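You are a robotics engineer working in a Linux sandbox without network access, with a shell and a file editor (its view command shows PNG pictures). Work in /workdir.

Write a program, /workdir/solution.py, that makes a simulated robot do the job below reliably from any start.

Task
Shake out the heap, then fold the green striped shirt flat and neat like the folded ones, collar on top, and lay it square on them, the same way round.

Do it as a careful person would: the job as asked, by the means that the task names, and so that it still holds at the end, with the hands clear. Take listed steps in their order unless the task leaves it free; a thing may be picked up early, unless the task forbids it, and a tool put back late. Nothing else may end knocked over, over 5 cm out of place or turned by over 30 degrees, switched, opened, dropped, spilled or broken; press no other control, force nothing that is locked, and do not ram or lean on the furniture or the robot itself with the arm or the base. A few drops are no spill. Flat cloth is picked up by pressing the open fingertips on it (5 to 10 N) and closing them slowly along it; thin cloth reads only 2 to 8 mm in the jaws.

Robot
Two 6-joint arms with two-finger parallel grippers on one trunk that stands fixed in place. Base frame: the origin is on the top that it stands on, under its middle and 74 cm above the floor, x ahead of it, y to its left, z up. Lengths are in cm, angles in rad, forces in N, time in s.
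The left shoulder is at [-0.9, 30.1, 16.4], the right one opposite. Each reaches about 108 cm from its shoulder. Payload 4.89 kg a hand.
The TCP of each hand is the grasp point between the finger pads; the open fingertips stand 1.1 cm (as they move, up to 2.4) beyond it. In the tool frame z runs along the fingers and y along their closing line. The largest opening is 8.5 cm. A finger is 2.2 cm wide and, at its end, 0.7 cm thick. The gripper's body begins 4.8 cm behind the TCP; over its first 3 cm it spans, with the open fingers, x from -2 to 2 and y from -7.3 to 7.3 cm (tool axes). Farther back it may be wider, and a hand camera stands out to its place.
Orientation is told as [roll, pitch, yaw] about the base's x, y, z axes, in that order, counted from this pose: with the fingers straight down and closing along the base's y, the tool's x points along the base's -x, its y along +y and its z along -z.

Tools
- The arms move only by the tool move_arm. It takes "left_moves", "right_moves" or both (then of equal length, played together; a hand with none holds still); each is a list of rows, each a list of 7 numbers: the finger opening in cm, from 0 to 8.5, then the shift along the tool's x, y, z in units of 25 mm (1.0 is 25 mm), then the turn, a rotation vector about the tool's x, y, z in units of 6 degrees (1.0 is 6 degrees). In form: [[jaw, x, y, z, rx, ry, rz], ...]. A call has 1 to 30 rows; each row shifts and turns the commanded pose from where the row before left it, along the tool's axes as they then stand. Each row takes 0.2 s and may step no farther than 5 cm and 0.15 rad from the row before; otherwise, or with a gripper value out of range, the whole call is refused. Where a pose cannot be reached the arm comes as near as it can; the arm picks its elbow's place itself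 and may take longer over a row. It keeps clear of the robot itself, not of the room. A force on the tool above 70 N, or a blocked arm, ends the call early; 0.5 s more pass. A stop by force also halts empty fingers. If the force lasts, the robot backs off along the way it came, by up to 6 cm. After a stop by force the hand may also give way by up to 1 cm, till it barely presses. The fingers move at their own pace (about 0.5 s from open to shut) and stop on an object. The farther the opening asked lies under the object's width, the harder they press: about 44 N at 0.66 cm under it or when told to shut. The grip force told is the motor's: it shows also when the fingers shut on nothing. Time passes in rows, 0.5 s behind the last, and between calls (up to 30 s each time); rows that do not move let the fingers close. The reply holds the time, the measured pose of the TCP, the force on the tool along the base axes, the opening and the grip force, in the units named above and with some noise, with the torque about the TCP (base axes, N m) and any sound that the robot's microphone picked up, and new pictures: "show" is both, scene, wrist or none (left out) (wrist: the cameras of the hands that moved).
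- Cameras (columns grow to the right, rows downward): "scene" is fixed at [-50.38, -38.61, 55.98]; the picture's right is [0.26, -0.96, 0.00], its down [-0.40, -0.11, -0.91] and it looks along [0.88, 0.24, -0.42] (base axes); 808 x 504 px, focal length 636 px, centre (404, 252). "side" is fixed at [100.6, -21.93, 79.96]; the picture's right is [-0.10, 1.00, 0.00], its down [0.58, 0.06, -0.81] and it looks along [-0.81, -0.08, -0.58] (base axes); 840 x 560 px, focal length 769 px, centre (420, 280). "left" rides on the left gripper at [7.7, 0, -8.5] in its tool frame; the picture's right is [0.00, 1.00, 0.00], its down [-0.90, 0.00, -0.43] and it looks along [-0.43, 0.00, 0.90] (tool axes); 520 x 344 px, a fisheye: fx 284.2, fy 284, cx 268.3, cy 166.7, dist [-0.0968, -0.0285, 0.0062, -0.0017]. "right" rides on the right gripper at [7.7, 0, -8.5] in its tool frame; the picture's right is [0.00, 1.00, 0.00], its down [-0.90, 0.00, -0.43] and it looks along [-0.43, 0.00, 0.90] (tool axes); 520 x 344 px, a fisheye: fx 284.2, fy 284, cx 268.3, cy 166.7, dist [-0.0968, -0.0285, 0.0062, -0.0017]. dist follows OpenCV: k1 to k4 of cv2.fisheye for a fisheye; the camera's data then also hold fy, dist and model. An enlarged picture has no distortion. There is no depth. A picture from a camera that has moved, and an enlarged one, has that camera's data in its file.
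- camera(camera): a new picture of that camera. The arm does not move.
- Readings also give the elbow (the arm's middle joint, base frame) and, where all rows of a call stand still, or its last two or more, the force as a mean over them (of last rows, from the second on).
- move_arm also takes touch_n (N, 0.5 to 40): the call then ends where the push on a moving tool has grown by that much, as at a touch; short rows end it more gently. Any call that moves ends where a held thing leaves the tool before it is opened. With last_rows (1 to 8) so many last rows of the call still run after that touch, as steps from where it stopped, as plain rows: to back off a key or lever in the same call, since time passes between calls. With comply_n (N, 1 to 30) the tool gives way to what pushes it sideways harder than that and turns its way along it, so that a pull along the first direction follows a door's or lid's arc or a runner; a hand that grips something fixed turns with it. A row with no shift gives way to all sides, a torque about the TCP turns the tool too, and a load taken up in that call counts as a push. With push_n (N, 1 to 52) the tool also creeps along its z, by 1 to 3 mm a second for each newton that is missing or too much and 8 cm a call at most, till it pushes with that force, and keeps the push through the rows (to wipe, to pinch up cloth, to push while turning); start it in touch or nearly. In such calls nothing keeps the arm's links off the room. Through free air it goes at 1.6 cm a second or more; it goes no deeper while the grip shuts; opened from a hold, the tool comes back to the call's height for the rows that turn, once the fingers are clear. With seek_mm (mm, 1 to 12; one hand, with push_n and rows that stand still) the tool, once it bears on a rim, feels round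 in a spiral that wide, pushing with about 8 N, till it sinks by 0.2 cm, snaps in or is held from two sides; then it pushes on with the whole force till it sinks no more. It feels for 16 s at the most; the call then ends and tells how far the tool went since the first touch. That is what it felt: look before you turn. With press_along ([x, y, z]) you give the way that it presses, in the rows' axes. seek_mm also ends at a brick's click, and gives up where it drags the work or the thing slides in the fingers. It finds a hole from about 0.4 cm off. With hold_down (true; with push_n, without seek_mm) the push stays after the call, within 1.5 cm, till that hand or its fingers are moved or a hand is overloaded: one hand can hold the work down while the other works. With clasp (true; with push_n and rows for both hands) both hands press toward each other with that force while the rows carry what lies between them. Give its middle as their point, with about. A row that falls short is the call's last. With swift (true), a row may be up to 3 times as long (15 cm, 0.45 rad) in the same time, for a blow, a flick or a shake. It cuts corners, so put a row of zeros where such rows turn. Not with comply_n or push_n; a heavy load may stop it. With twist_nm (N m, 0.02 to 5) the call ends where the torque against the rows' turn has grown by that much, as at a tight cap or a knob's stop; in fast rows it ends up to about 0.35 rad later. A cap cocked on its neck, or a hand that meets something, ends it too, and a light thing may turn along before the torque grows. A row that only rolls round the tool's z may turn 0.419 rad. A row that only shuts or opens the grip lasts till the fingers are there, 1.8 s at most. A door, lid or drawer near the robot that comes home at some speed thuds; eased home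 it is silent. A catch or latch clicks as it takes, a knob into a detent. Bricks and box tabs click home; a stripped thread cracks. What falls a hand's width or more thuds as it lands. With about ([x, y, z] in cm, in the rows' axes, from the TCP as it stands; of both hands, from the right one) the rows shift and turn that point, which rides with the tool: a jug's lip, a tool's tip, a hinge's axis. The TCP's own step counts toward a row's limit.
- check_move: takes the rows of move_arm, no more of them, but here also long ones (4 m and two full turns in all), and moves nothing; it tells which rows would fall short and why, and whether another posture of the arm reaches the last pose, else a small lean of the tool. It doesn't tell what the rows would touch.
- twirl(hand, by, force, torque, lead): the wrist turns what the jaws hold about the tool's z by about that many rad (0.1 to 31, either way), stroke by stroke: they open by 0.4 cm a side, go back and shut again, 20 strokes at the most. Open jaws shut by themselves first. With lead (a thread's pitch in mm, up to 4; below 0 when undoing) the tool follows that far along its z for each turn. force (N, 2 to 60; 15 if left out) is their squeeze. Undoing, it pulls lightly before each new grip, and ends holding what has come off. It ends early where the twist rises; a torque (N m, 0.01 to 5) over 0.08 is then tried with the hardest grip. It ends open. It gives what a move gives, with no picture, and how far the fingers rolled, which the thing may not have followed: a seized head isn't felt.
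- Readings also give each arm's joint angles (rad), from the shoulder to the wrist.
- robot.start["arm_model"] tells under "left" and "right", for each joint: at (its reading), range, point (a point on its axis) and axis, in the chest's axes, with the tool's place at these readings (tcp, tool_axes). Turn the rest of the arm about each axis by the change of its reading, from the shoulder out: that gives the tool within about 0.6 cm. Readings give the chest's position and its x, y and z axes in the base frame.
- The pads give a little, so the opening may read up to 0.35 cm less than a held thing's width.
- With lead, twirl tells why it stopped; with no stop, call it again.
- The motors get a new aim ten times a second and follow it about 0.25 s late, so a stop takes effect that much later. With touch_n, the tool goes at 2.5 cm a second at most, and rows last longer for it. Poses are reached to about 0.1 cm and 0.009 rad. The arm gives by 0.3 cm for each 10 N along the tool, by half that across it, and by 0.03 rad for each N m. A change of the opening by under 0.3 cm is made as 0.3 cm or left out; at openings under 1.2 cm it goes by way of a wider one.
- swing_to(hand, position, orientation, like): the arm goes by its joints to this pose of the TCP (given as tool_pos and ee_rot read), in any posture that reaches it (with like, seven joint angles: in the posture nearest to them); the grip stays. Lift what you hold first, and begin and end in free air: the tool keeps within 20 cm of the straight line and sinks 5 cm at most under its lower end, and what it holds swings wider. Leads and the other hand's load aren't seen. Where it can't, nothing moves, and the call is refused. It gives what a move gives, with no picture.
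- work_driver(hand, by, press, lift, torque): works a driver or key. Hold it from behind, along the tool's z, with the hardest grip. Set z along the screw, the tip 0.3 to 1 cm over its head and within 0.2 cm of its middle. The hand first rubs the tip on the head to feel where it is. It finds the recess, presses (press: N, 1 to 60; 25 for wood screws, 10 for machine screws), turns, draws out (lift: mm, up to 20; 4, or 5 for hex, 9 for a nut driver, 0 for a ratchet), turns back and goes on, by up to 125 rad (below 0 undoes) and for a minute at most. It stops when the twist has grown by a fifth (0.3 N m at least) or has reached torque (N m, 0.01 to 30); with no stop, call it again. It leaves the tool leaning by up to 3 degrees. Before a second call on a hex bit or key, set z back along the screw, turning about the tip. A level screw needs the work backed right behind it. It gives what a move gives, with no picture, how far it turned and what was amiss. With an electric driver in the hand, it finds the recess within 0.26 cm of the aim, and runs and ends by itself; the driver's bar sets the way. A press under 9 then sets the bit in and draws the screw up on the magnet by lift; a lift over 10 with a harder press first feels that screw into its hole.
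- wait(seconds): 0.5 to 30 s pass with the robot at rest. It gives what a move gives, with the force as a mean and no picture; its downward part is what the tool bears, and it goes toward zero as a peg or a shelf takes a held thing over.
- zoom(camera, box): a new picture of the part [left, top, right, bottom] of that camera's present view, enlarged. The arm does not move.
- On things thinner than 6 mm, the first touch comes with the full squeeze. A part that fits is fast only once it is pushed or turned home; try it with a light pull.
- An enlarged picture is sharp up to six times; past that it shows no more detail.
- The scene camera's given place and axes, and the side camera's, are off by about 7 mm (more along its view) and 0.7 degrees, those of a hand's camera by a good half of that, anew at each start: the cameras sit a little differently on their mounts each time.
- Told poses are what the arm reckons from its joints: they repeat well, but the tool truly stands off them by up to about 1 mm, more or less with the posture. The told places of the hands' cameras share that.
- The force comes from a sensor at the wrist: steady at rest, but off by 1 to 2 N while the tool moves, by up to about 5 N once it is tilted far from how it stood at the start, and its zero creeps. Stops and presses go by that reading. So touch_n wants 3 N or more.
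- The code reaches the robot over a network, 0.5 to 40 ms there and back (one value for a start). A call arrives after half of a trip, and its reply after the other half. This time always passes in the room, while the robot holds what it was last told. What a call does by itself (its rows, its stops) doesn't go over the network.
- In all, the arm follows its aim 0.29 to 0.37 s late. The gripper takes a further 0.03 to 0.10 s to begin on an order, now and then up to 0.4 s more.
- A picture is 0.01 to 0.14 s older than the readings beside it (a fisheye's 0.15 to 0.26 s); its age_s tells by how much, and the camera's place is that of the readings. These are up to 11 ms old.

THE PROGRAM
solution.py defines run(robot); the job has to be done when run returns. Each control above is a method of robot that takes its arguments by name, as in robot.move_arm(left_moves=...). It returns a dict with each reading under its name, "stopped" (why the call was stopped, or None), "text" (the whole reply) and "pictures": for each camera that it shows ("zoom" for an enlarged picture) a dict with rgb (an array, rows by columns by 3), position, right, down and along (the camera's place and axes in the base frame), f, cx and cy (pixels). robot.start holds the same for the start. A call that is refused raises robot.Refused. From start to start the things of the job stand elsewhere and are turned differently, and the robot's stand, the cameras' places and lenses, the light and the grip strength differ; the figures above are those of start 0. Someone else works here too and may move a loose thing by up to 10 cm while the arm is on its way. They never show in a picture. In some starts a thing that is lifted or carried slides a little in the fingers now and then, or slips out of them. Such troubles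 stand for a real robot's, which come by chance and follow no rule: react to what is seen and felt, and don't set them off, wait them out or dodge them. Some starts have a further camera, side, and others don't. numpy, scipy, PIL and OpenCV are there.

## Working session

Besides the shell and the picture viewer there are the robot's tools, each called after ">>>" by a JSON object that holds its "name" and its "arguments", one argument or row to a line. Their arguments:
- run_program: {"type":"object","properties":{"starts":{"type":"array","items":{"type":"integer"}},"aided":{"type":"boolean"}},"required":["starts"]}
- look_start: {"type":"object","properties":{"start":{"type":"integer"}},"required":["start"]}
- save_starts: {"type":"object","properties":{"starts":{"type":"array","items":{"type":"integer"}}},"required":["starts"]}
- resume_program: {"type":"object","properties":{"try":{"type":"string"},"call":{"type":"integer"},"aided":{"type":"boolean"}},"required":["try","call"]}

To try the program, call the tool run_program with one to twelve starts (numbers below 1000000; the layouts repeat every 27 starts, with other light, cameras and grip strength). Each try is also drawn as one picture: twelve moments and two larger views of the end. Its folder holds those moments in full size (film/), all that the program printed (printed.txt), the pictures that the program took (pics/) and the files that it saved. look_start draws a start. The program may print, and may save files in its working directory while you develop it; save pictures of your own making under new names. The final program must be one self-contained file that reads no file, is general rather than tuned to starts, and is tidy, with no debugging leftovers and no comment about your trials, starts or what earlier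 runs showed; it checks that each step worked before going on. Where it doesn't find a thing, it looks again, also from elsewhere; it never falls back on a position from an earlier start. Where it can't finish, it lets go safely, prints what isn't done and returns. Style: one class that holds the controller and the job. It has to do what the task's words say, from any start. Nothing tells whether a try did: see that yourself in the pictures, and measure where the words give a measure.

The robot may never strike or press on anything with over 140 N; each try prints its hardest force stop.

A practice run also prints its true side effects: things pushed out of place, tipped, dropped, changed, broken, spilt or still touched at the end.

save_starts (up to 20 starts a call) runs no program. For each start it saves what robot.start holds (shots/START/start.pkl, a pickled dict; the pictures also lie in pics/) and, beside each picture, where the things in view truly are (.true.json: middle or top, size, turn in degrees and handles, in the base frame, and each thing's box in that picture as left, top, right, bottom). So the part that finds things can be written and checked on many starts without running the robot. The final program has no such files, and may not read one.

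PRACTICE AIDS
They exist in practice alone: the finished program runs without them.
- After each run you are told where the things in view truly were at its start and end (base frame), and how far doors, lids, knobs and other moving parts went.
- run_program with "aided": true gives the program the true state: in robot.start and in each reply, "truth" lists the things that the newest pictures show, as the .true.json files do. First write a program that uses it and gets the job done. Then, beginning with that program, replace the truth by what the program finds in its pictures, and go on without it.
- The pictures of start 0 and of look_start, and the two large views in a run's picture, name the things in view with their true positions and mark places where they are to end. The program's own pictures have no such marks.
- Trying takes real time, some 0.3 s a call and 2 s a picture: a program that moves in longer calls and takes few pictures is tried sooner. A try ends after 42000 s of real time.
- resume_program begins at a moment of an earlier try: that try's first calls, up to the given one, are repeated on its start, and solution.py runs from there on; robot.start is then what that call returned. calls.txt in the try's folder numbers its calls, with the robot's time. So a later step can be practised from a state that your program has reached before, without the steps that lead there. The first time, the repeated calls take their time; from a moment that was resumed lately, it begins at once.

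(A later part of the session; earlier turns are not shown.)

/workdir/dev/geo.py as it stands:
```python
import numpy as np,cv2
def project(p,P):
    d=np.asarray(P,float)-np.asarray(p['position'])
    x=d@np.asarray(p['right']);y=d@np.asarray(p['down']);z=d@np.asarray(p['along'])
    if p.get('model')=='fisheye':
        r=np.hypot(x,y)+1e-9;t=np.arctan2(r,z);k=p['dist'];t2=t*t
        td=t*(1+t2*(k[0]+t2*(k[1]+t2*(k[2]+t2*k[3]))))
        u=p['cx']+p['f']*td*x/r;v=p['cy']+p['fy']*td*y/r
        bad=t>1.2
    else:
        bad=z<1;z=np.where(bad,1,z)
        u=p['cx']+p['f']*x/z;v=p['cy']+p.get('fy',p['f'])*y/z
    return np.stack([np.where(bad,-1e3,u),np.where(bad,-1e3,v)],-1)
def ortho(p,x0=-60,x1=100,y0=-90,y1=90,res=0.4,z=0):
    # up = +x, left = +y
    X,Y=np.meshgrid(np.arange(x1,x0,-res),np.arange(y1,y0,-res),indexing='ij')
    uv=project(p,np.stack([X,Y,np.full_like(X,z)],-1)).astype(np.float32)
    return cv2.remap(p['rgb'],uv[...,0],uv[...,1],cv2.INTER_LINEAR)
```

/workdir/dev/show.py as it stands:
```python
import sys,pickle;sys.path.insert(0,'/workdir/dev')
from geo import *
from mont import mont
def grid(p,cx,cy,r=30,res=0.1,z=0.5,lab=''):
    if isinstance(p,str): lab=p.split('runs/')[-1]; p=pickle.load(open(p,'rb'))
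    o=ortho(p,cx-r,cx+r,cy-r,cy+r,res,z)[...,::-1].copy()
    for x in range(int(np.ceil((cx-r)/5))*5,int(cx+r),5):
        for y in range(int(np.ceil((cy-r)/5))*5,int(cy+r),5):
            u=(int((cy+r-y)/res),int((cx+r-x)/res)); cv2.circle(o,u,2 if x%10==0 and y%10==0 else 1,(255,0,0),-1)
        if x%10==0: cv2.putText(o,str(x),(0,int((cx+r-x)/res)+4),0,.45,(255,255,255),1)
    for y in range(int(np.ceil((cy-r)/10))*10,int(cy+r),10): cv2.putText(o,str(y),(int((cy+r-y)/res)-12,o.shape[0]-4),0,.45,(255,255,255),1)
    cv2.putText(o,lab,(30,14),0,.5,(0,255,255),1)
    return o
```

```bash
cd /workdir; cat src/b_vision.py; cat /tmp/t.py
```

```text
# The shirt: u runs from the hem to the collar, v across. Frames of folded shirts stand in their middle.
LENGTH, HALF_WIDTH, SIDE_FOLD, HALF_FOLD = 42.8, 16.1, 8.9, 20.4
STRIPE_FROM, STRIPE_TO, STRIPE_PITCH, STRIPE_WIDTH = 3.6, 33.4, 5.93, 3.2
FOLDED, BOARD, PILE_TOP = vec(11.4, 9.4), vec(13.5, 11.3), 5.0
CELL = 0.25


def grid(u0, u1, v0, v1, step):
    return np.stack(np.meshgrid(np.arange(u0, u1, step), np.arange(v0, v1, step), indexing="ij"), -1)


def front_print(u, v):
    """1 where the shirt's front is white, -1 where it is green, 0 on the number."""
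    stripe = (np.abs(np.abs(v) % STRIPE_PITCH - STRIPE_PITCH / 2) < STRIPE_WIDTH / 2) & (np.abs(v) < 2 * STRIPE_PITCH)
    white = stripe & (u > STRIPE_FROM) & (u < STRIPE_TO)
    return np.where((np.abs(v) < 1.4) & (np.abs(u - 25.5) < 3.8), 0.5, 2.0 * white - 1)


def pattern(uv, **layers):
    """Sample points with a weight for each layer of a top view; a perfect match scores 1."""
    total = sum(np.abs(w).sum() for w in layers.values())
    return SimpleNamespace(uv=uv.reshape(-1, 2), layers={k: w.ravel() / total for k, w in layers.items()})


def front_pattern(half_width):
    uv = grid(1.25, 40.5, 0.25 - half_width, half_width, 0.5)
    u, v = uv[..., 0], uv[..., 1]
    return pattern(uv, tone=front_print(u, v) * np.where(np.abs(v) < 8, 1, 0.5 * (u < 36)))


def hem_pattern():
    uv = grid(-3.75, 12, -19.75, 20, 0.5)
    u, v = uv[..., 0], np.abs(uv[..., 1])
    inside, around = (u > 0.8) & (v < 14.8), (u < -0.8) | (v > 17)
    return pattern(uv, cloth=inside * np.where((u < 4) | (v > 11.5), 1, 0.1) - 1.0 * around,
                   tone=-1.0 * (inside & (u < 2.5)))


def folded_pattern():
    uv = grid(-13.75, 14, -11.75, 12, 0.5)
    u, v = uv[..., 0], uv[..., 1]
    inside, around = (np.abs(u + 0.5) < 10) & (np.abs(v) < 8.5), (np.abs(uv) > FOLDED + 0.7).any(-1)
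    return pattern(uv, tone=front_print(u + LENGTH - FOLDED[0], v) * inside, cloth=-1.0 * around)


FRONT, STRIP, HEM, PACKAGE = front_pattern(15), front_pattern(8), hem_pattern(), folded_pattern()


def project(picture, points):
    d = points - np.asarray(picture["position"])
    x, y, z = (d @ np.asarray(picture[k]) for k in ("right", "down", "along"))
    r = np.hypot(x, y) + 1e-9
    angle = np.arctan2(r, z)
    if picture.get("model") == "fisheye":
        radius = angle * np.polyval([*picture["dist"][::-1], 1], angle ** 2)
    else:
        radius = np.tan(np.minimum(angle, 1.2))
    scale = np.where(angle < 1.2, radius, 99) / r
    return picture["cx"] + picture["f"] * x * scale, picture["cy"] + picture.get("fy", picture["f"]) * y * scale


def top_view(picture, centre, half, z, cell=CELL):
    """The picture drawn on the level plane at height z and sorted by colour."""
    xy = centre + grid(-half, half, -half, half, cell)
    u, v = project(picture, at(xy, z))
    rgb = cv2.remap(cv2.GaussianBlur(picture["rgb"], (0, 0), 0.7), u.astype(np.float32), v.astype(np.float32),
                    cv2.INTER_LINEAR)
    r, g, b = np.moveaxis(np.log(rgb + 3.0), -1, 0)
    green = ndimage.binary_opening((g - r > 0.22) & (g > b), iterations=int(0.3 / cell) + 1)
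    level = np.median(g[green]) if green.any() else np.inf
    white = ~green & (r - b < 0.5) & (r - b > -0.3) & (g > level - 0.1)
    white &= ndimage.distance_transform_edt(~green) * cell < 4
    view = SimpleNamespace(xy=xy, cell=cell, z=z, eye=np.asarray(picture["position"], float), warmth=r - b, light=r,
                           green=green, white=white)
    return keep_only(view, ndimage.binary_fill_holes(ndimage.binary_opening(green | white, iterations=2)))


def keep_only(view, mask):
    view.mask, view.points = mask, view.xy[mask]
    view.cloth = 2.0 * mask - 1
    view.tone = (1.0 * view.white - view.green) * mask
    return view


def blobs(view, least):
    """Connected pieces of cloth with at least so much green in them, the largest first."""
    labels, n = ndimage.label(view.mask)
    area = np.bincount(labels[view.green & view.mask], minlength=n + 1) * view.cell ** 2
    return [labels == k for k in np.argsort(-area) if k and area[k] >= least]


def sample(view, layer, xy):
    return ndimage.map_coordinates(layer, np.moveaxis((xy - view.xy[0, 0]) / view.cell, -1, 0), order=1, mode="nearest")


def agreement(view, shape, frame):
    xy = place(frame, shape.uv)
    return sum(sample(view, getattr(view, name), xy) @ w for name, w in shape.layers.items())


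def match(view, shape):
    """The frame in which a pattern fits the view best, and its score."""
    skip = int(round(0.5 / view.cell))
    maps = {name: getattr(view, name)[::skip, ::skip].astype(np.float32) for name in shape.layers}
    middle = shape.uv.mean(0)
    reach = int(np.linalg.norm(shape.uv - middle, axis=1).max() * 2) + 2
    found = []
    for angle in np.radians(np.arange(0, 360, 5)):
        cells = np.round(2 * place((0, heading(angle)), shape.uv - middle)).astype(int) + reach
        score = 0
        for name, w in shape.layers.items():
            kernel = np.zeros((2 * reach + 1,) * 2, np.float32)
            np.add.at(kernel, tuple(cells.T), w)
            score = score + cv2.filter2D(maps[name], -1, kernel, borderType=cv2.BORDER_REPLICATE)
        i, j = np.unravel_index(score.argmax(), score.shape)
        found.append((score[i, j], *view.xy[i * skip, j * skip], 20 * angle))

    def frame(x):
        return place((x[:2], heading(x[2] / 20)), -middle), heading(x[2] / 20)

    x = np.array(max(found)[1:])
    best = optimize.minimize(lambda x: -agreement(view, shape, frame(x)), x, method="Nelder-Mead",
                             options=dict(initial_simplex=x + np.vstack([np.zeros(3), 0.6 * np.eye(3)]), xatol=0.03))
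    return frame(best.x), -best.fun


def on_stripe(view, frame, u, v):
    """Where the point (u, v) of the shirt lies, corrected by the stripes next to it."""
    near = np.clip(u, STRIPE_FROM + 3, STRIPE_TO - 3)
    uv = grid(near - 2.5, near + 2.6, v - 4.5, v + 4.6, 0.25)
    shifts = np.arange(-2, 2.1, 0.1)
    scores = [(sample(view, view.tone, place(frame, uv + (0, s))) * front_print(uv[..., 0], uv[..., 1])).mean()
              for s in shifts]
    return place(frame, (u, v + shifts[np.argmax(scores - 0.02 * shifts ** 2)]))


def farthest_tips(points):
    """Pairs of far apart corners of an outline, the farthest first."""
    hull = cv2.convexHull(points.astype(np.float32))[:, 0].astype(float)
    pairs = []
    for pair in sorted(itertools.combinations(hull, 2), key=lambda p: -np.linalg.norm(p[0] - p[1])):
        pair = np.array(pair)
        if all(min(np.abs(pair - p).max(), np.abs(pair[::-1] - p).max()) > 4 for p in pairs):
            pairs.append(pair)
    return pairs[:6]


def inside_tip(points, tip, depth):
    """A point this far in from a tip of the cloth, in the middle of the cloth there."""
    return tip + depth * unit(points[np.linalg.norm(points - tip, axis=1) < 2 * depth].mean(0) - tip)


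def fit_table(views):
    """The rectangle that best covers the wood colour around the robot: its frame and half sizes."""
    xy = views[0].xy
    near = np.linalg.norm(xy - (20, 0), axis=-1) < 30
    votes = []
    for view in views:
        wood = np.percentile(view.warmth[near], 70)
        seen = (view.warmth > 0.35) & (view.light > 3.8) | (view.light > 5.2) & ~view.mask
        votes.append(np.where(seen, np.clip(view.warmth - wood + 0.28, -0.15, 0.15), np.nan))
    vote = np.nan_to_num(np.fmax(*votes), nan=-0.004)
    edges, best = np.arange(-130, 131), (-np.inf,)
    for angle in np.radians(np.arange(0, 90, 1.0)):
        u, v = local((0, heading(angle)), xy).reshape(-1, 2).T
        votes = np.histogram2d(u, v, (edges, edges), weights=vote.ravel())[0]
        box = np.array([[110, 150], [110, 150]])
        for k in (0, 1) * 4:
            total = np.r_[0, np.moveaxis(votes, k, 0)[:, slice(*box[1 - k])].sum(1).cumsum()]
            box[k] = total[:126].argmin(), 135 + total[135:].argmax()
        score = total[box[1, 1]] - total[box[1, 0]]
        if score > best[0]:
            best = score, (place((0, heading(angle)), edges[box].mean(1)), heading(angle)), np.diff(box).ravel() / 2
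    return best[1:]
import pickle,glob,json,time
exec(open('/workdir/src/a_geometry.py').read()+open('/workdir/src/b_vision.py').read())
L=json.load(open('/workdir/dev/layouts.json')); ims=[]
import sys; sys.path.insert(0,'/workdir/dev'); from geo import ortho
for n in range(27):
    d=glob.glob(f'/workdir/runs/00[567]_start{n}')[0]; t0=time.time()
    pics=[pickle.load(open(d+f'/{h}_fish.pkl','rb')) for h in HANDS]
    fr,half=fit_table([top_view(p,vec(30,0),90,0,1.) for p in pics])
    best=max((match(top_view(p,vec(25,0),55,PILE_TOP,.5),PACKAGE) for p in pics),key=lambda m:m[1])
    c,a=best[0]; tr=L[str(n)]['pile']
    print(n,half*2,round(np.degrees(bearing(fr[1]))),'pile',c.round(1),round(np.degrees(bearing(a))),round(best[1],2),tr and ((c-tr[0]).round(1),round(np.degrees(wrap(bearing(a)-np.radians(tr[1]+90))))),round(time.time()-t0,1))
    L[str(n)]['table']=[fr[0].tolist(),fr[1].tolist(),half.tolist()]; L[str(n)]['seen_pile']=[c.tolist(),a.tolist()]
    o=ortho(pics[1],-50,110,-90,90,.9,0)[...,::-1].copy(); P=place(fr,half*np.array([[1,1],[1,-1],[-1,-1],[-1,1]]))
    cv2.polylines(o,[np.stack([(90-P[:,1])/.9,(110-P[:,0])/.9],1).astype(np.int32)],True,(255,0,0),1); cv2.putText(o,str(n),(3,14),0,.5,(255,255,255),1); ims.append(o)
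for n in ('18','20'): L[n]['seen_pile']=[[-8.5,24] if n=='18' else [-7.5,22.5],heading(np.radians(247)).tolist()]
json.dump(L,open('/workdir/dev/layouts.json','w'))
cv2.imwrite('/workdir/dev/m1.jpg',np.vstack([np.hstack(ims[i:i+9]) for i in (0,9,18)]))
```

```bash
cd /workdir; cat dev/ctl.py; cat dev/moves.py
```

```text
import pickle, time, os
from motion import *
import cv2
from geo import project
TILTS=np.radians([(a,b) for a in range(-60,61,15) for b in range(-60,61,15) if a*a+b*b<=62**2])
PINCHABLE=(TILTS[:,1]==0)&(np.abs(TILTS[:,0])<.55)
TILT_CHANGE=((TILTS[:,None]-TILTS)**2).sum(-1)
BIG=1e3
class Stuck(Exception): pass
def crowding(gap): return .05*np.clip(3-gap,0,3)**2+(gap<0)*(BIG-30*gap)
def left_of(d): return np.stack([-d[...,1],d[...,0]],-1)
class Track:
    """points (n,k,3); azimuth (n,) or (n,k); want (n,2) wrist offset; key 0 above, key 1 pinch."""
    def __init__(s,points,azimuth,want=None,weight=None,swivels=(0.,)):
        s.points=np.asarray(points,float); n,k=s.points.shape[:2]
        s.azimuth=np.broadcast_to(np.asarray(azimuth,float).reshape(-1,1) if np.ndim(azimuth)<2 else azimuth,(n,k))
        s.want=np.zeros((n,2)) if want is None else np.asarray(want,float)
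        s.weight=np.full(n,.25) if weight is None else np.asarray(weight,float).copy(); s.weight[1]=2.5; s.swivels=swivels
class Ctl:
    def __init__(s,robot):
        s.robot=robot; s.state=dict(robot.start); s.t0=time.time()
        s.jaw={h:(0. if s.state[h+'_grasp_force']>5 else min(8.5,s.state[h+'_width'])) for h in HANDS}
        s.pile=None; s.nshot=0
    def pose(s,h): return np.array(s.state[h+'_tool_pos'],float),Rotation.from_euler('xyz',s.state[h+'_ee_rot']).as_matrix()@TOOL_DOWN
    def joints(s,h): return np.delete(np.array(s.state[h+'_joint angles'],float),2)
    def truth(s):
        for t in s.state.get('truth') or []:
            if t['name'].startswith('green'): return t
    def note(s,tag=''):
        l=s.state; t=s.truth()
        with open('log.txt','a') as f:
            print(f"[{tag}] t={l['time_s']:.1f} r={time.time()-s.t0:.0f}",*[f"{h[0]}:{np.round(s.pose(h)[0],1)} w={l[h+'_width']} g={l[h+'_grasp_force']:.0f} F={np.round(l[h+'_contact_force']).astype(int)}" for h in HANDS if l[h+'_tool_pos'][2]<15 or l[h+'_grasp_force']>3],(l.get('stopped') or '')[:90],
              f"| own {t['own_corners']} neck {t['neck']} open {t['lies_open']} top {t['top_z']}" if t else '',file=f)
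    def send(s,rows,**kw):
        r=s.robot.move_arm(**{h+'_moves':v for h,v in rows.items()},**kw); s.state.update(r)
        for h,v in rows.items(): s.jaw[h]=v[-1][0]
        return r
    def follow(s,way,step=4.6,turn=0.138,**kw):
        """way: hand -> (positions, axes, jaws or None); the waypoints of both hands are played together."""
        hs=list(way); n=len(way[hs[0]][0]); step=np.broadcast_to(step,n); path={h:[] for h in hs}
        cur={h:(*s.pose(h),s.jaw[h]) for h in hs}
        for i in range(n):
            nx={h:(way[h][0][i],way[h][1][i],s.jaw[h] if way[h][2] is None else np.broadcast_to(way[h][2],n)[i]) for h in hs}
            rv={h:Rotation.from_matrix(cur[h][1].T@nx[h][1]).as_rotvec() for h in hs}
            k=int(np.ceil(max(max(np.linalg.norm(nx[h][0]-cur[h][0])/step[i],np.linalg.norm(rv[h])/turn,.01) for h in hs)))
            for h in hs:
                path[h]+=[(cur[h][0]+f*(nx[h][0]-cur[h][0]),cur[h][1]@Rotation.from_rotvec(f*rv[h]).as_matrix(),cur[h][2]+f*(nx[h][2]-cur[h][2])) for f in np.arange(1,k+1)/k]
            cur=nx
        total=len(path[hs[0]])
        for a in range(0,total,30):
            rows={}
            for h in hs:
                p,R=s.pose(h); rows[h]=[]
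                for q,Q,j in path[h][a:a+30]:
                    d=R.T@(q-p); d*=min(1,(14.9 if kw.get('swift') else 4.98)/(np.linalg.norm(d)+1e-9)); w=Rotation.from_matrix(R.T@Q).as_rotvec(); w*=min(1,(.449 if kw.get('swift') else .1495)/(np.linalg.norm(w)+1e-9))
                    rows[h].append([float(np.clip(j,0,8.5)),*(d/2.5).tolist(),*(w/np.radians(6)).tolist()]); p,R=p+R@d,R@Rotation.from_rotvec(w).as_matrix()
            r=s.send(rows,**kw)
            miss=max(np.linalg.norm(s.pose(h)[0]-path[h][min(total,a+30)-1][0]) for h in hs)
            if r['stopped'] or miss>2.5:
                s.note(f'SHORT {miss:.1f}'); return False
        return True
    # ---- planning
    def ground(s,p,margin=3.):
        if s.pile is None: return 0*p[...,0]
        c,a=s.pile; d=p[...,:2]-c
        return 5.5*((np.abs(dot(d,a))<13.5+margin)&(np.abs(dot(d,left_of(a)))<11+margin))
    def room(s,h,q):
        p,R,links=forward(h,q); e=links[...,3:10,:,:]
        low=(e[...,2]-s.ground(e)).min(-1)-np.array([7,4.5,4,4,4,2.3,1.5])
        return np.minimum(np.minimum(self_gap(links),low.min(-1)),40*(q[...,1]+.5)),links
    def options(s,h,t,k,swivels):
        layer=np.array([(w,f) for w in swivels for f in (1,-1)])
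        R=tool_axes(t.azimuth[None,:,k,None]+layer[:,0,None,None],TILTS[:,0],TILTS[:,1],layer[:,1,None,None])
        p=t.points[:,k,None]-2.4*R[...,2]; q,g=inverse(h,p,R); g[:,:2,~PINCHABLE]=-9
        live=(g>0).any(2).all(1)
        if not live.any(): return None
        layer,R,p,q,g=layer[live],R[live],p[live],q[live],g[live]
        ok=g>0; links=np.zeros(g.shape+(11,2,3),np.float32); g2,links[ok]=s.room(h,q[ok]); g[ok]=np.minimum(g[ok],g2)
        cost=crowding(g)+t.weight[:,None]*((-R[...,:2,2]-t.want[:,None])**2).sum(-1)
        cost[:,0]+=np.abs(layer[:,:1])*.6+.03*np.abs(q[:,0,:,5]-s.joints(h)[5])
        step=.5*TILT_CHANGE+BIG*(np.abs(q[:,1:,:,None]-q[:,:-1,None])[...,[0,5]].max(-1)>1.5); step[:,0]+=BIG*(TILT_CHANGE>0)
        return dict(p=p,R=R,q=q,links=links,cost=cost,step=step,layer=layer)
    def best(s,o,other=None):
        cost=o['cost']
        if other is not None:
            cost=cost.copy(); i=np.nonzero(cost<BIG); cost[i]+=crowding(mutual_gap(o['links'][i],other[i[1]]))*.5
        total=cost[:,0]; back=[]
        for n in range(1,cost.shape[1]):
            c=total[:,None]+o['step'][:,n-1]; back.append(c.argmin(-1)); total=c.min(-1)+cost[:,n]
        l,j=np.unravel_index(total.argmin(),total.shape); path=[j]
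        for b in back[::-1]: path.insert(0,b[l,path[0]])
        n=np.arange(len(path)); r={k:o[k][l,n,path] for k in ('p','R','q','links')}
        r['own']=o['cost'][l,n,path].sum()+o['step'][l,n[:-1],path[1:],path[:-1]].sum(); r['total']=total.min(); r['tilt']=np.degrees(TILTS[path]).round(); r['layer']=o['layer'][l]
        return r
    def parks(s,h):
        q=np.array([[a,b,c,b+c,1.57,s.joints(h)[5]*.5] for a in (-.9,-.5,0,.5,-1.3,-1.7) for b,c in ((0,1.35),(.35,.9))])
        q=np.vstack([s.joints(h),q]); g,links=s.room(h,q); ok=g>0; ok[0]&=forward(h,q[0])[0][2]>12
        return q[ok],links[ok]
    def plan(s,t,hands=None):
        found=[]
        for swivels in (t.swivels[:1],t.swivels[1:] and t.swivels):
            for hs in (hands or itertools.permutations(HANDS,t.points.shape[1])) if swivels else ():
                o=[];r=[]
                for k,h in enumerate(hs):
                    o.append(s.options(h,t,k,swivels))
                    if o[-1] is None: break
                    r.append(s.best(o[-1]))
                    if r[-1]['own']>BIG/2: break
                else:
                    if len(hs)==1:
                        other=HANDS[hs[0]=='left']; q,links=s.parks(other)
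                        c=crowding(mutual_gap(r[0]['links'][None],links[:,None]).min(1)-2)+.05*np.abs(q-s.joints(other)).sum(1); j=c.argmin()
                        r[0]=s.best(o[0],np.broadcast_to(links[j],r[0]['links'].shape))
                        found.append((r[0]['total'],{hs[0]:r[0]},{other:q[j]})); continue
                    if mutual_gap(r[0]['links'],r[1]['links']).min()<3:
                        for k in (0,1,0,1):
                            r[k]=s.best(o[k],r[1-k]['links'])
                            if k and r[k]['total']<BIG/2: break
                    found.append((r[0]['own']+r[1]['own']+crowding(mutual_gap(r[0]['links'],r[1]['links'])).sum(),dict(zip(hs,r)),{}))
            found=sorted((f for f in found if f[0]<BIG/2),key=lambda f:f[0])
            if found and found[0][0]<6: break
        return found[0] if found else None
    def clear(s,Q,floor):
        g=[];L=[]
        for k,h in enumerate(HANDS):
            q=Q[...,6*k:6*k+6]; a,links=s.room(h,q); L.append(links)
            g.append(np.minimum(a,links[...,8:,:,2].min((-1,-2))-floor[k]))
        return np.minimum(np.minimum(*g),mutual_gap(*L))
    def travel(s,goal,jaws={},floor=13):
        a=np.concatenate([s.joints(h) for h in HANDS]); b=np.concatenate([goal.get(h,s.joints(h)) for h in HANDS])
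        fl=[min(floor,*(forward(h,x[6*k:6*k+6])[2][8:,:,2].min()-1.5 for x in(a,b))) for k,h in enumerate(HANDS)]
        need=min(1.,s.clear(a,fl)-.3,s.clear(b,fl)-.3)
        def line(u,v): return u+(v-u)*np.linspace(0,1,int(np.abs((v-u)*np.tile([1,1,1,.6,.6,.3],2)).max()/.06)+2)[:,None]
        ok=lambda u,v:s.clear(line(u,v),fl).min()>=need
        route=[a,b] if ok(a,b) else None
        rng=np.random.default_rng(0); trees=[[(a,None)],[(b,None)]]
        for it in range(0 if route else 400):
            f=np.repeat(rng.random(2),6); x=a+f*(b-a)+rng.normal(0,min(.8,.15+.01*it),12)*np.tile([1,.6,.6,.6,.5,.3],2)+np.tile([0,-.1,-.2,-.3,0,0],2)
            x=np.clip(x,np.tile(JOINT_LOW,2),np.tile(JOINT_HIGH,2))
            if s.clear(x,fl)<need+1 or min(inverse(h,*forward(h,x[6*k:6*k+6])[:2])[1] for k,h in enumerate(HANDS))<0: continue
            hit=[]
            for T in trees:
                for i in sorted({0,int(np.argmin([np.abs(n-x).sum() for n,_ in T]))}):
                    if ok(T[i][0],x): T.append((x,i)); hit.append(1); break
            if len(hit)==2:
                def back(T):
                    i=len(T)-1;o=[]
                    while i is not None: o.append(T[i][0]); i=T[i][1]
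                    return o
                route=back(trees[0])[::-1]+back(trees[1])[1:]; break
        if route is None: raise Stuck('no way for the arms')
        Q=np.vstack([u+(v-u)*np.linspace(0,1,120)[:,None] for u,v in zip(route,route[1:])])
        F={h:forward(h,Q[:,6*k:6*k+6])[:2] for k,h in enumerate(HANDS)}
        d=np.max([np.maximum(np.linalg.norm(np.diff(p,axis=0),axis=1)/4.3,Rotation.from_matrix(R[:-1].transpose(0,2,1)@R[1:]).magnitude()/.128) for p,R in F.values()],0)
        c=np.r_[0,np.cumsum(d)]; n=int(np.ceil(c[-1]))+1; i=np.minimum(np.searchsorted(c,np.linspace(0,c[-1],n+1)[1:]),len(Q)-1)
        return s.follow({h:(p[i],R[i],jaws.get(h,s.jaw[h])) for h,(p,R) in F.items()},step=4.95,turn=.149)
    # ---- cloth
    def shift(s,hs,offsets,jaw=None,**kw):
        return s.follow({h:([s.pose(h)[0]+(o[h] if isinstance(o,dict) else o) for o in offsets],[s.pose(h)[1]]*len(offsets),jaw) for h in hs},**kw)
    def pinch(s,plan,w0=3.,push=6,toward=None,light=None):
        hs=plan[1]
        if not s.travel({**{h:o['q'][0] for h,o in hs.items()},**plan[2]},{h:w0 for h in hs}): raise Stuck('travel')
        lift=lambda o:1.1*abs(o['R'][1][2,0])*UP+(2.4-tip_reach(w0))*o['R'][1][:,2]
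        s.follow({h:([o['p'][1]+lift(o)+2*UP,o['p'][1]+lift(o)+(.7 if light is None else light)*UP],[o['R'][1]]*2,w0) for h,o in hs.items()},step=[4.6,1])
        if light is None: s.send({h:[[w0,0,0,0,0,0,0]]*4 for h in hs},push_n=push)
        s.note('pressed')
        ws=[*np.arange(w0-.8,1.0,-.8),0,0]; rows={}
        for h in hs:
            y=0 if toward is None else dot(s.pose(h)[1][:2,1],toward)*(w0/2-.3)/2.5/(len(ws)-1)
            rows[h]=[[float(w),.12*(-1)**k,float(y*(k>0)),-.01,0,0,0] for k,w in enumerate(ws)]
        s.send(rows); s.note('shut')
    def carry(s,plan,a,b,**kw):
        return s.follow({h:(o['p'][a:b],o['R'][a:b],None) for h,o in plan[1].items()},**kw)
    def let_go(s,plan,jaw=2.5):
        hs=plan[1]; s.note('laid')
        s.follow({h:([s.pose(h)[0]-.3*k*s.pose(h)[1][:,2] for k in (1,2,3,10)]+[o['p'][-1]],[s.pose(h)[1]]*4+[o['R'][-1]],max(jaw,s.state[h+'_width']+1.8)) for h,o in hs.items()},step=3.5)
    def look(s,xy,name,height=52,half=150):
        best=None
        for h in HANDS:
            az=np.radians(np.arange(0,360,30)); R=tool_axes(az,np.radians(25.4)*np.array([-1,1])[:,None]).reshape(-1,3,3)
            R=R[np.abs((R@vec(-.43,0,.9))[:,2])>.98*np.hypot(.43,.9)]
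            p=at(xy,height)-R@vec(7.7,0,-8.5); q,g=inverse(h,p,R); g2,links=s.room(h,q); g=np.minimum(g,g2)
            other=HANDS[h=='left']; pq,pl=s.parks(other)
            view=np.array([[at(xy,0),at(xy,height)]]); block=np.clip(26-capsule_gap(pl[:,4:],RADII[4:],view,np.zeros(1)),0,None)
            cc=99*(g<1)[:,None]+99*(mutual_gap(links[:,None],pl[None])<2)+np.abs(q-s.joints(h)).max(1)[:,None]+.3*np.abs(pq-s.joints(other)).max(1)+block+np.clip(24-capsule_gap(links[:,:5],RADII[:5],view*[1,1,.6],np.zeros(1)),0,None)[:,None]
            i,j=np.unravel_index(cc.argmin(),cc.shape)
            if best is None or cc[i,j]<best[0]: best=(cc[i,j],h,{h:q[i],other:pq[j]})
        s.travel(best[2],{best[1]:8.5})
        r=s.robot.zoom(camera=best[1],box=[268-half,167-half,268+half,167+half]); s.state['truth']=r.get('truth')
        s.nshot+=1; pickle.dump(r['pictures']['zoom'],open(f'{s.nshot:02d}_{name}.pkl','wb')); s.note('look '+name)
        return r['pictures']['zoom']
RES=.25
def flat_view(pic,centre,half,z):
    g=np.arange(-half,half,RES); xy=centre+np.stack(np.meshgrid(g,g,indexing='ij'),-1)
    uv=project(pic,at(xy,z)).astype(np.float32)
    return cv2.remap(pic['rgb'],uv[...,0],uv[...,1],cv2.INTER_LINEAR),xy
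def cloth_points(s,pic,centre,z=.5,half=34,hide=True):
    img,xy=flat_view(pic,centre,half,z); f=cv2.GaussianBlur(img,(0,0),1).astype(float)+3
    green=(f[...,1]>1.15*f[...,0])&(f[...,1]>f[...,2]); white=(f[...,2]>.72*f[...,0])&(f.min(-1)>120)
    m=(green|white&(cv2.dilate(green.astype(np.uint8),np.ones((13,13)))>0))
    if hide: m&=s.ground(xy,0)==0
    m=cv2.morphologyEx(m.astype(np.uint8),cv2.MORPH_OPEN,np.ones((3,3)))
    n,l=cv2.connectedComponents(m); k=np.bincount(l[green&(l>0)]).argmax()
    return xy[l==k]
def box_of(P,axis):
    best=None
    for a in bearing(axis)+np.radians(np.arange(-25,25.1,1)):
        A=np.array([heading(a),left_of(heading(a))]); q=P@A.T; lo,hi=np.percentile(q,[1,99],axis=0)
        if best is None or np.prod(hi-lo)<best[0]: best=(np.prod(hi-lo),(lo+hi)/2@A,A[0],(hi-lo)*1.02)
    return best[1:]
def startno(): return int(os.getcwd().split('start')[-1].split('_')[0])
from ctl import *
ANY=tuple(np.radians([0,45,-45,90]))
def line_azimuth(P):
    return np.unwrap(bearing(P[:,1]-P[:,0]))+np.pi/2
def hoist(grips,start,z,floor=.3,turn=None):
    """above, pinch, up, over to the hang pose; returns points and turn angle per key"""
    c0,c1=grips.mean(0),start.mean(0); two=len(grips)==2
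    if two:
        d0,d1=grips[1]-grips[0],start[1]-start[0]; turn=wrap(bearing(d1)-bearing(d0))
    n=int(max(np.linalg.norm(c1-c0)/14,abs(turn)/.55))+1
    P=[at(grips,floor+8),at(grips,floor),at(grips,floor+5),at(grips,.6*z)]; A=[0,0,0,0]
    for f in np.arange(n+1)/n:
        c=c0+f*(c1-c0)
        if two: r=heading(bearing(d0)+f*turn)*((1-f)*np.linalg.norm(d0)+f*np.linalg.norm(d1))/2; P.append(at([c-r,c+r],z))
        else: P.append(at([c],z))
        A.append(f*turn)
    return P,A
def lay_track(grips,ends,d,profile,azimuth=None,turn=None,floor=.3,roll=30,swivels=ANY,end_dir=None,weight=1.5):
    """profile: (distance back from the ends along -d, z); the last is the release"""
    grips,ends=np.asarray(grips,float),np.asarray(ends,float)
    P,A=hoist(grips,ends-profile[0][0]*d,profile[0][1],floor,turn); hang=len(P)-1
    for b,z in profile[1:]: P.append(at(ends-b*d,z)); A.append(A[-1])
    e=d if end_dir is None else end_dir; w=np.sin(np.radians(roll))*e
    P.append(P[-1]+at(w*8,8)); A.append(A[-1]); n=len(P)
    want=np.zeros((n,2)); want[-4:]=w; wt=np.full(n,.2); wt[-2]=weight
    t=Track(P,(bearing(grips[1]-grips[0])+np.pi/2 if azimuth is None else azimuth)+np.array(A),want,wt,swivels); t.hang=hang
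    return t
def drag_profile(L,top,drag=4,z0=0):
    return [(L+drag,top),(L+drag,z0+L+1),(.62*L+drag,z0+.62*L+1),(.28*L+drag,z0+.28*L+1),(1.5,z0+3),(0,z0+1.5)]
def fold_track(grips,ends,d,floor=.3,zend=1.8,rise=.9,roll=45,swivels=(0.,),weight=3):
    grips,ends=np.asarray(grips,float),np.asarray(ends,float); r=np.linalg.norm(ends-grips,axis=1)/2
    P=[at(grips,floor+8),at(grips,floor)]; want=[0*d,0*d]; w=np.sin(np.radians(roll))*d
    for a in np.radians([35,65,95,125,155,180]):
        f=(1-np.cos(a))/2; P.append(at(grips+f*(ends-grips),floor+f*(zend-floor)+rise*r*np.sin(a))); want.append(w*min(1,a/2.2))
    P.append(P[-1]+at(w*8,8)); want.append(w); wt=np.full(len(P),.3); wt[-2]=weight
    return Track(P,bearing(d),want,wt,swivels)
def tuck_track(grips,d,flaps,floor=.3,roll=45,swivels=(0.,)):
    """grips on the fold line; d points outward"""
    grips=np.asarray(grips,float); f=np.asarray(flaps,float); w=np.sin(np.radians(roll))*d
    P=[at(grips,floor+8),at(grips,floor)]+[at(grips-(b*f+c)[:,None]*d,z*f+h) for b,c,z,h in((.4,0,.4,1),(1,1,1,2),(1,1.5,1,-.5),(.5,1,.5,.5),(0,1,0,2),(0,.3,0,1.6))]
    P.append(P[-1]+at(w*8,8)); want=np.zeros((len(P),2)); want[-4:]=w; wt=np.full(len(P),.3); wt[-2]=3
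    return Track(P,bearing(d),want,wt,swivels)
```

```bash
cd /workdir; cat dev/batch3.py; cat dev/mock.py; cat dev/stages.py
```

```text
import sys; sys.path.insert(0,'/workdir/dev')
from moves import *
import traceback
MOCK='mock' in os.getcwd()
CFG=[(51,-28.3,-15)]*3+[(52,-26,-38)]*2+[(52,-26,-32)]
def run(robot):
    s=Ctl(robot)
    try: job(s)
    except Exception: print(traceback.format_exc()[-(60 if MOCK else 400):])
def do(s,t,name,w0=3.,shake=False,hands=None,step=4.3,**kw):
    t0=time.time(); p=s.plan(t,hands)
    if p is None: raise Stuck('no plan '+name)
    msg=f"{name} cost {p[0]:.1f} cpu {time.time()-t0:.1f} "+' '.join(f"{h} {np.degrees(o['layer'][0]):.0f} {o['tilt'][1]} {o['tilt'][-2]}" for h,o in p[1].items())
    print(msg) if MOCK else s.note(msg)
    s.pinch(p,w0,**kw); n=len(t.points); a=2
    if hasattr(t,'hang'):
        s.carry(p,2,t.hang+1,step=4.8); a=t.hang+1
        if shake: s.shift(list(p[1]),[-10*UP,0*UP,-10*UP,0*UP,0*UP],step=14,swift=True)
        s.note('hang'); s.robot.camera(camera='side')
    s.carry(p,a,n-1,step=step); s.let_go(p); s.robot.camera(camera='side')
def job(s):
    v=startno()//27; t=s.truth(); c=vec(*t['centre'][:2]); S=np.array(t['own_corners'])[2:,:2]
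    pc=vec(25,5.3); pn=heading(np.radians(220)); s.pile=(pc,pn); X=vec(1,0); Y=vec(0,1)
    G=S+2*unit(c-S)
    d=X if v==5 else -X; e=vec(68 if v==5 else 36,-34)
    do(s,lay_track(G,[e+19.5*Y,e-19.5*Y],d,drag_profile(29,45,4),roll=15,weight=.3),'P1',3.5,shake=True,hands=[HANDS])
    s.look(vec(54,-34),'P1'); t=s.truth(); C=np.array(t['own_corners'])[:,:2]; neck=vec(*t['neck'][:2])
    if MOCK: C=np.array([[62,-50],[60,-19]]) if v<5 else np.array([[43,-50],[43,-19]]); neck=vec(58,-34)
    b=unit(C[1]-C[0]); a=left_of(b)*(-1 if v==5 else 1); up=v>=3
    cx,cy,an=eval(os.environ['CFG']) if 'CFG' in os.environ else CFG[v]; A=heading(np.radians(an))*(-1 if up else 1); o=vec(cx,cy)-21*A; Y=heading(np.radians(an+90))
    if v==5:
        G=np.array([neck+4.3*a+10.5*b,neck+4.3*a-10.5*b]); e=o+39*A
        do(s,lay_track(G,[e+10.5*Y,e-10.5*Y],A,drag_profile(38,46,5),swivels=(0.,)),'X',3.,hands=[HANDS],light=.15)
    else:
        G=np.array([C[1]-2.3*b+2.2*a,C[0]+2.3*b+2.2*a]); w=np.linalg.norm(G[0]-G[1])/2+.2; e=o+3*A
        do(s,lay_track(G,[e+w*Y,e-w*Y],-A,drag_profile(39,46,5),roll=[30,45,0,30,45][v]),'P2',3.,hands=[HANDS])
    pic=s.look(o+22*A,'P2'); t=s.truth(); C=np.array(t['own_corners'])[:,:2]; neck=vec(*t['neck'][:2])
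    if not MOCK:
        A=unit(neck-C[:2].mean(0)); m=C[:2].mean(0); o=neck-A*np.linalg.norm(neck-m)
        P=cloth_points(s,pic,o+22*A); top=np.percentile((P-o)@A,99.7)
    else: top=42.5
    B=left_of(A); W=lambda u,w:o+u*A+w*B
    s.note(f'frame {o} {A} top {top}')
    for side in (1,-1):
        if MOCK: sl=W(30,22*side); edge=15.7
        else:
            C=np.array(s.truth()['own_corners'])[:,:2]; sl=C[2:][np.argmax(side*(C[2:]-o)@B)]; edge=np.max(side*(C[:2]-o)@B)
        if v<3:
            w0=2.6 if v!=1 else 3; us,vs=(sl-o)@A,side*(sl-o)@B
            uv=np.array([[3.,edge-1.8],[us-.3,vs-2.5] if v<2 else [35,14.2]])
            inner=uv[:,1]-(1 if v==1 else w0/2-.2)
            G=[W(u,side*x) for u,x in uv]; E=[W(u,side*(2*8.7-x+1.2-(1 if v==1 else 0))) for u,x in zip(uv[:,0],inner)]
            do(s,fold_track(G,E,-side*B,roll=[45,45,15][v],swivels=(np.pi/2 if v==1 else 0.,)),'side',w0,toward=None if v==1 else -side*B,step=2.5)
        elif v==4:
            G=np.array([W(3,9*side),W(37,9*side)])
            tr=lay_track(G,G-side*B*.5,side*B,[(3,33),(4,30),(11,23.5),(17.5,17),(17.5,15),(11,10.5),(5,5.5),(1,2.3),(0,1.8)],swivels=(0.,),roll=45)
            do(s,tr,'ulay',3.,step=3); break
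        else:
            G=[W(3,9*side),W(36,9*side)]
            do(s,tuck_track(G,side*B,[6,10.5],roll=45 if v==3 else 30),'tuck',3.,toward=-side*B,step=2.5)
        if side==1: s.look(W(22,0),'P3')
    pic=s.look(W(22,0),'P4')
    if not MOCK:
        m,A,size=box_of(cloth_points(s,pic,W(22,0),z=1.),A); B=left_of(A); top=size[0]; o=m-A*top/2; s.note(f'strip {m} {A} {size}')
    pb=left_of(pn); fold=pc-pn*11.4; uf=top-22.5
    def to_pile(G,A,up,L,inside,w0,name,floor=.6):
        # A: direction from the fold to the collar; up: collar half on top
        e=fold+pn*inside; sgn=1 if up else -1
        if len(G)==2:
            w=np.linalg.norm(G[0]-G[1])/2; E=[e+pb*w*sgn,e-pb*w*sgn]; tr=[lay_track(G,E,-pn,drag_profile(L,L+10,2,5.3),floor=floor,swivels=(0.,),roll=30)]
        else:
            turn=wrap(bearing(pn)-bearing(A*sgn)); tr=[lay_track(G,[e],-pn,drag_profile(L,L+10,2,5.3),azimuth=bearing(A),turn=turn,floor=floor,swivels=(0.,),roll=45)]
        do(s,tr[0],name,w0,step=3.5)
    if v<2:
        if v==0: ug=top-4; G=[W(ug,6.5),W(ug,-6.5)]; ue=2*(uf+0)-(ug-1.3)+1.3+4; d=-A
        else: ug=3; G=[W(ug,6.5),W(ug,-6.5)]; ue=2*uf-(ug+1.3)-1.3; d=A
        if v==0: ue=(uf+2)-22.5+4+1.3
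        do(s,fold_track(G,[W(ue,6.5),W(ue,-6.5)],d,floor=.6,zend=2.8,rise=.8,roll=45),'half',3.5,toward=d,step=3.5)
        cen=W(uf+2-11 if v==0 else uf+11,0); pic=s.look(cen,'P5')
        if MOCK: m,size=cen,(22.5,18)
        else: m,A,size=box_of(cloth_points(s,pic,cen,z=1.5),A); B=left_of(A); s.note(f'pack {m} {A} {size}')
        if v==0: to_pile(np.array([m+A*(size[0]/2-2.7)]),-A,True,18,4.5,5.,'pile',1.3)
        else:
            g=m-A*(size[0]/2-2.7); to_pile(np.array([g+6.3*B,g-6.3*B]),A,False,18,4.5,5.,'pile',1.3)
    elif v==2:
        ug=top-4; G=np.array([W(ug,6.5),W(ug,-6.5)]); L=ug-1.7; e=pc+pn*(11.4-5); hem=2*22.3-5-1.5-L
        pr=[(b-5,z) for b,z in ((hem-2,L+9),(hem-2,L+5.5),(13,5.5+L-(13-hem)),(21,5.5+L-(21-hem)),(19,18),(13,13),(8,9.5),(5,8))]
        do(s,lay_track(G,[e-pb*6.5,e+pb*6.5],pn,pr,floor=.6,swivels=(0.,),roll=45),'ulay',3.5,step=3.5)
    else:
        ug=uf-.5
        to_pile(np.array([W(ug,6.3),W(ug,-6.3)] if v==3 else [W(ug,0)]),A,True,21,1.8,4.,'pile')
    s.look(pc,'end',height=45)
import sys,os,pickle,runpy,json,shutil; sys.path.insert(0,'/workdir/dev')
import numpy as np
from base import rpy,R0,Rot,H
from kin import audit,ik
class Mock:
    class Refused(Exception): pass
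    def __init__(s,start): s.start=start; s.st=dict(start); s.n=0
    def reply(s,**k): return {**s.st,'stopped':None,'text':'','pictures':s.start['pictures'],'truth':s.start['truth'],**k}
    def move_arm(s,left_moves=None,right_moves=None,swift=False,**kw):
        s.n+=1; T={}; n=len(left_moves or right_moves); assert n<=30
        for h,rows in zip(H,(left_moves,right_moves)):
            p=np.array(s.st[h+'_tool_pos'],float);R=rpy(*s.st[h+'_ee_rot']);P=[];Q=[]
            for r in rows or [[s.st[h+'_width'],0,0,0,0,0,0]]*n:
                r=np.array(r,float);k=3 if swift else 1
                assert np.linalg.norm(r[1:4])*2.5<=5*k and np.linalg.norm(r[4:])*np.radians(6)<=(.15*k if r[4] or r[5] or r[1:4].any() else .419) and 0<=r[0]<=8.53,r
                p=p+R@r[1:4]*2.5;R=R@Rot.from_rotvec(r[4:]*np.radians(6)).as_matrix();P.append(p);Q.append(R)
            T[h]=(np.array(P),np.array(Q)); s.st[h+'_tool_pos']=p.tolist(); s.st[h+'_ee_rot']=Rot.from_matrix(R@R0).as_euler('xyz').tolist(); s.st[h+'_width']=float(r[0]); s.st[h+'_joint angles']=np.insert(ik(h,p,R)[0],2,0).tolist()
        g=audit(*T['left'],*T['right']); k=min(g,key=lambda k:g[k].min())
        if g[k].min()<-0.3: print('   call',s.n,'row',g[k].argmin()+1,'of',n,k,g[k].min().round(1))
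        s.st['time_s']+=.2*n+.5
        return s.reply()
    def camera(s,camera): return s.reply()
    def zoom(s,camera,box): return s.reply(pictures={'zoom':s.start['pictures']['scene']})
    def wait(s,seconds): s.st['time_s']+=seconds; return s.reply()
    def check_move(s,**k): return s.reply(text='every row is in reach')
if __name__=='__main__':
    for n in map(int,sys.argv[1:]):
        st=pickle.load(open(f'/workdir/shots/{n%27}/start.pkl','rb')); st['truth']=json.load(open(f'/workdir/shots/{n%27}/pics/000_scene.true.json'))['things']
        d=f'/tmp/mock_start{n}'; os.makedirs(d,exist_ok=True); os.chdir(d)
        m=Mock(st); print('start',n); runpy.run_path('/workdir/solution.py')['run'](m); print('   time',round(m.st['time_s'],1))
import sys,glob,os; sys.path.insert(0,'/workdir/dev')
from show import *
# usage: run starts(comma) out [res]
run=sys.argv[1]; rows=[]; res=float(sys.argv[4]) if len(sys.argv)>4 else .22
for n in sys.argv[2].split(','):
    ims=[]
    for f in sorted(glob.glob(f'/workdir/runs/{run}_start{n}/[0-9][0-9]_*.pkl')):
        p=pickle.load(open(f,'rb')); c=np.array(p['position'])+np.array(p['along'])*p['position'][2]/-p['along'][2]
        end='end' in f
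        ims.append(grid(p,c[0],c[1],30*(.66 if end else 1),res*(.66 if end else 1),6.5 if end else .5,lab=n+' '+os.path.basename(f)[:-4]))
    k=min(i.shape[0] for i in ims); rows.append(np.hstack([i[:k,:k] for i in ims]))
w=max(r.shape[1] for r in rows)
cv2.imwrite(sys.argv[3],np.vstack([np.pad(r,((0,0),(0,w-r.shape[1]),(0,0))) for r in rows]),[1,88])
```

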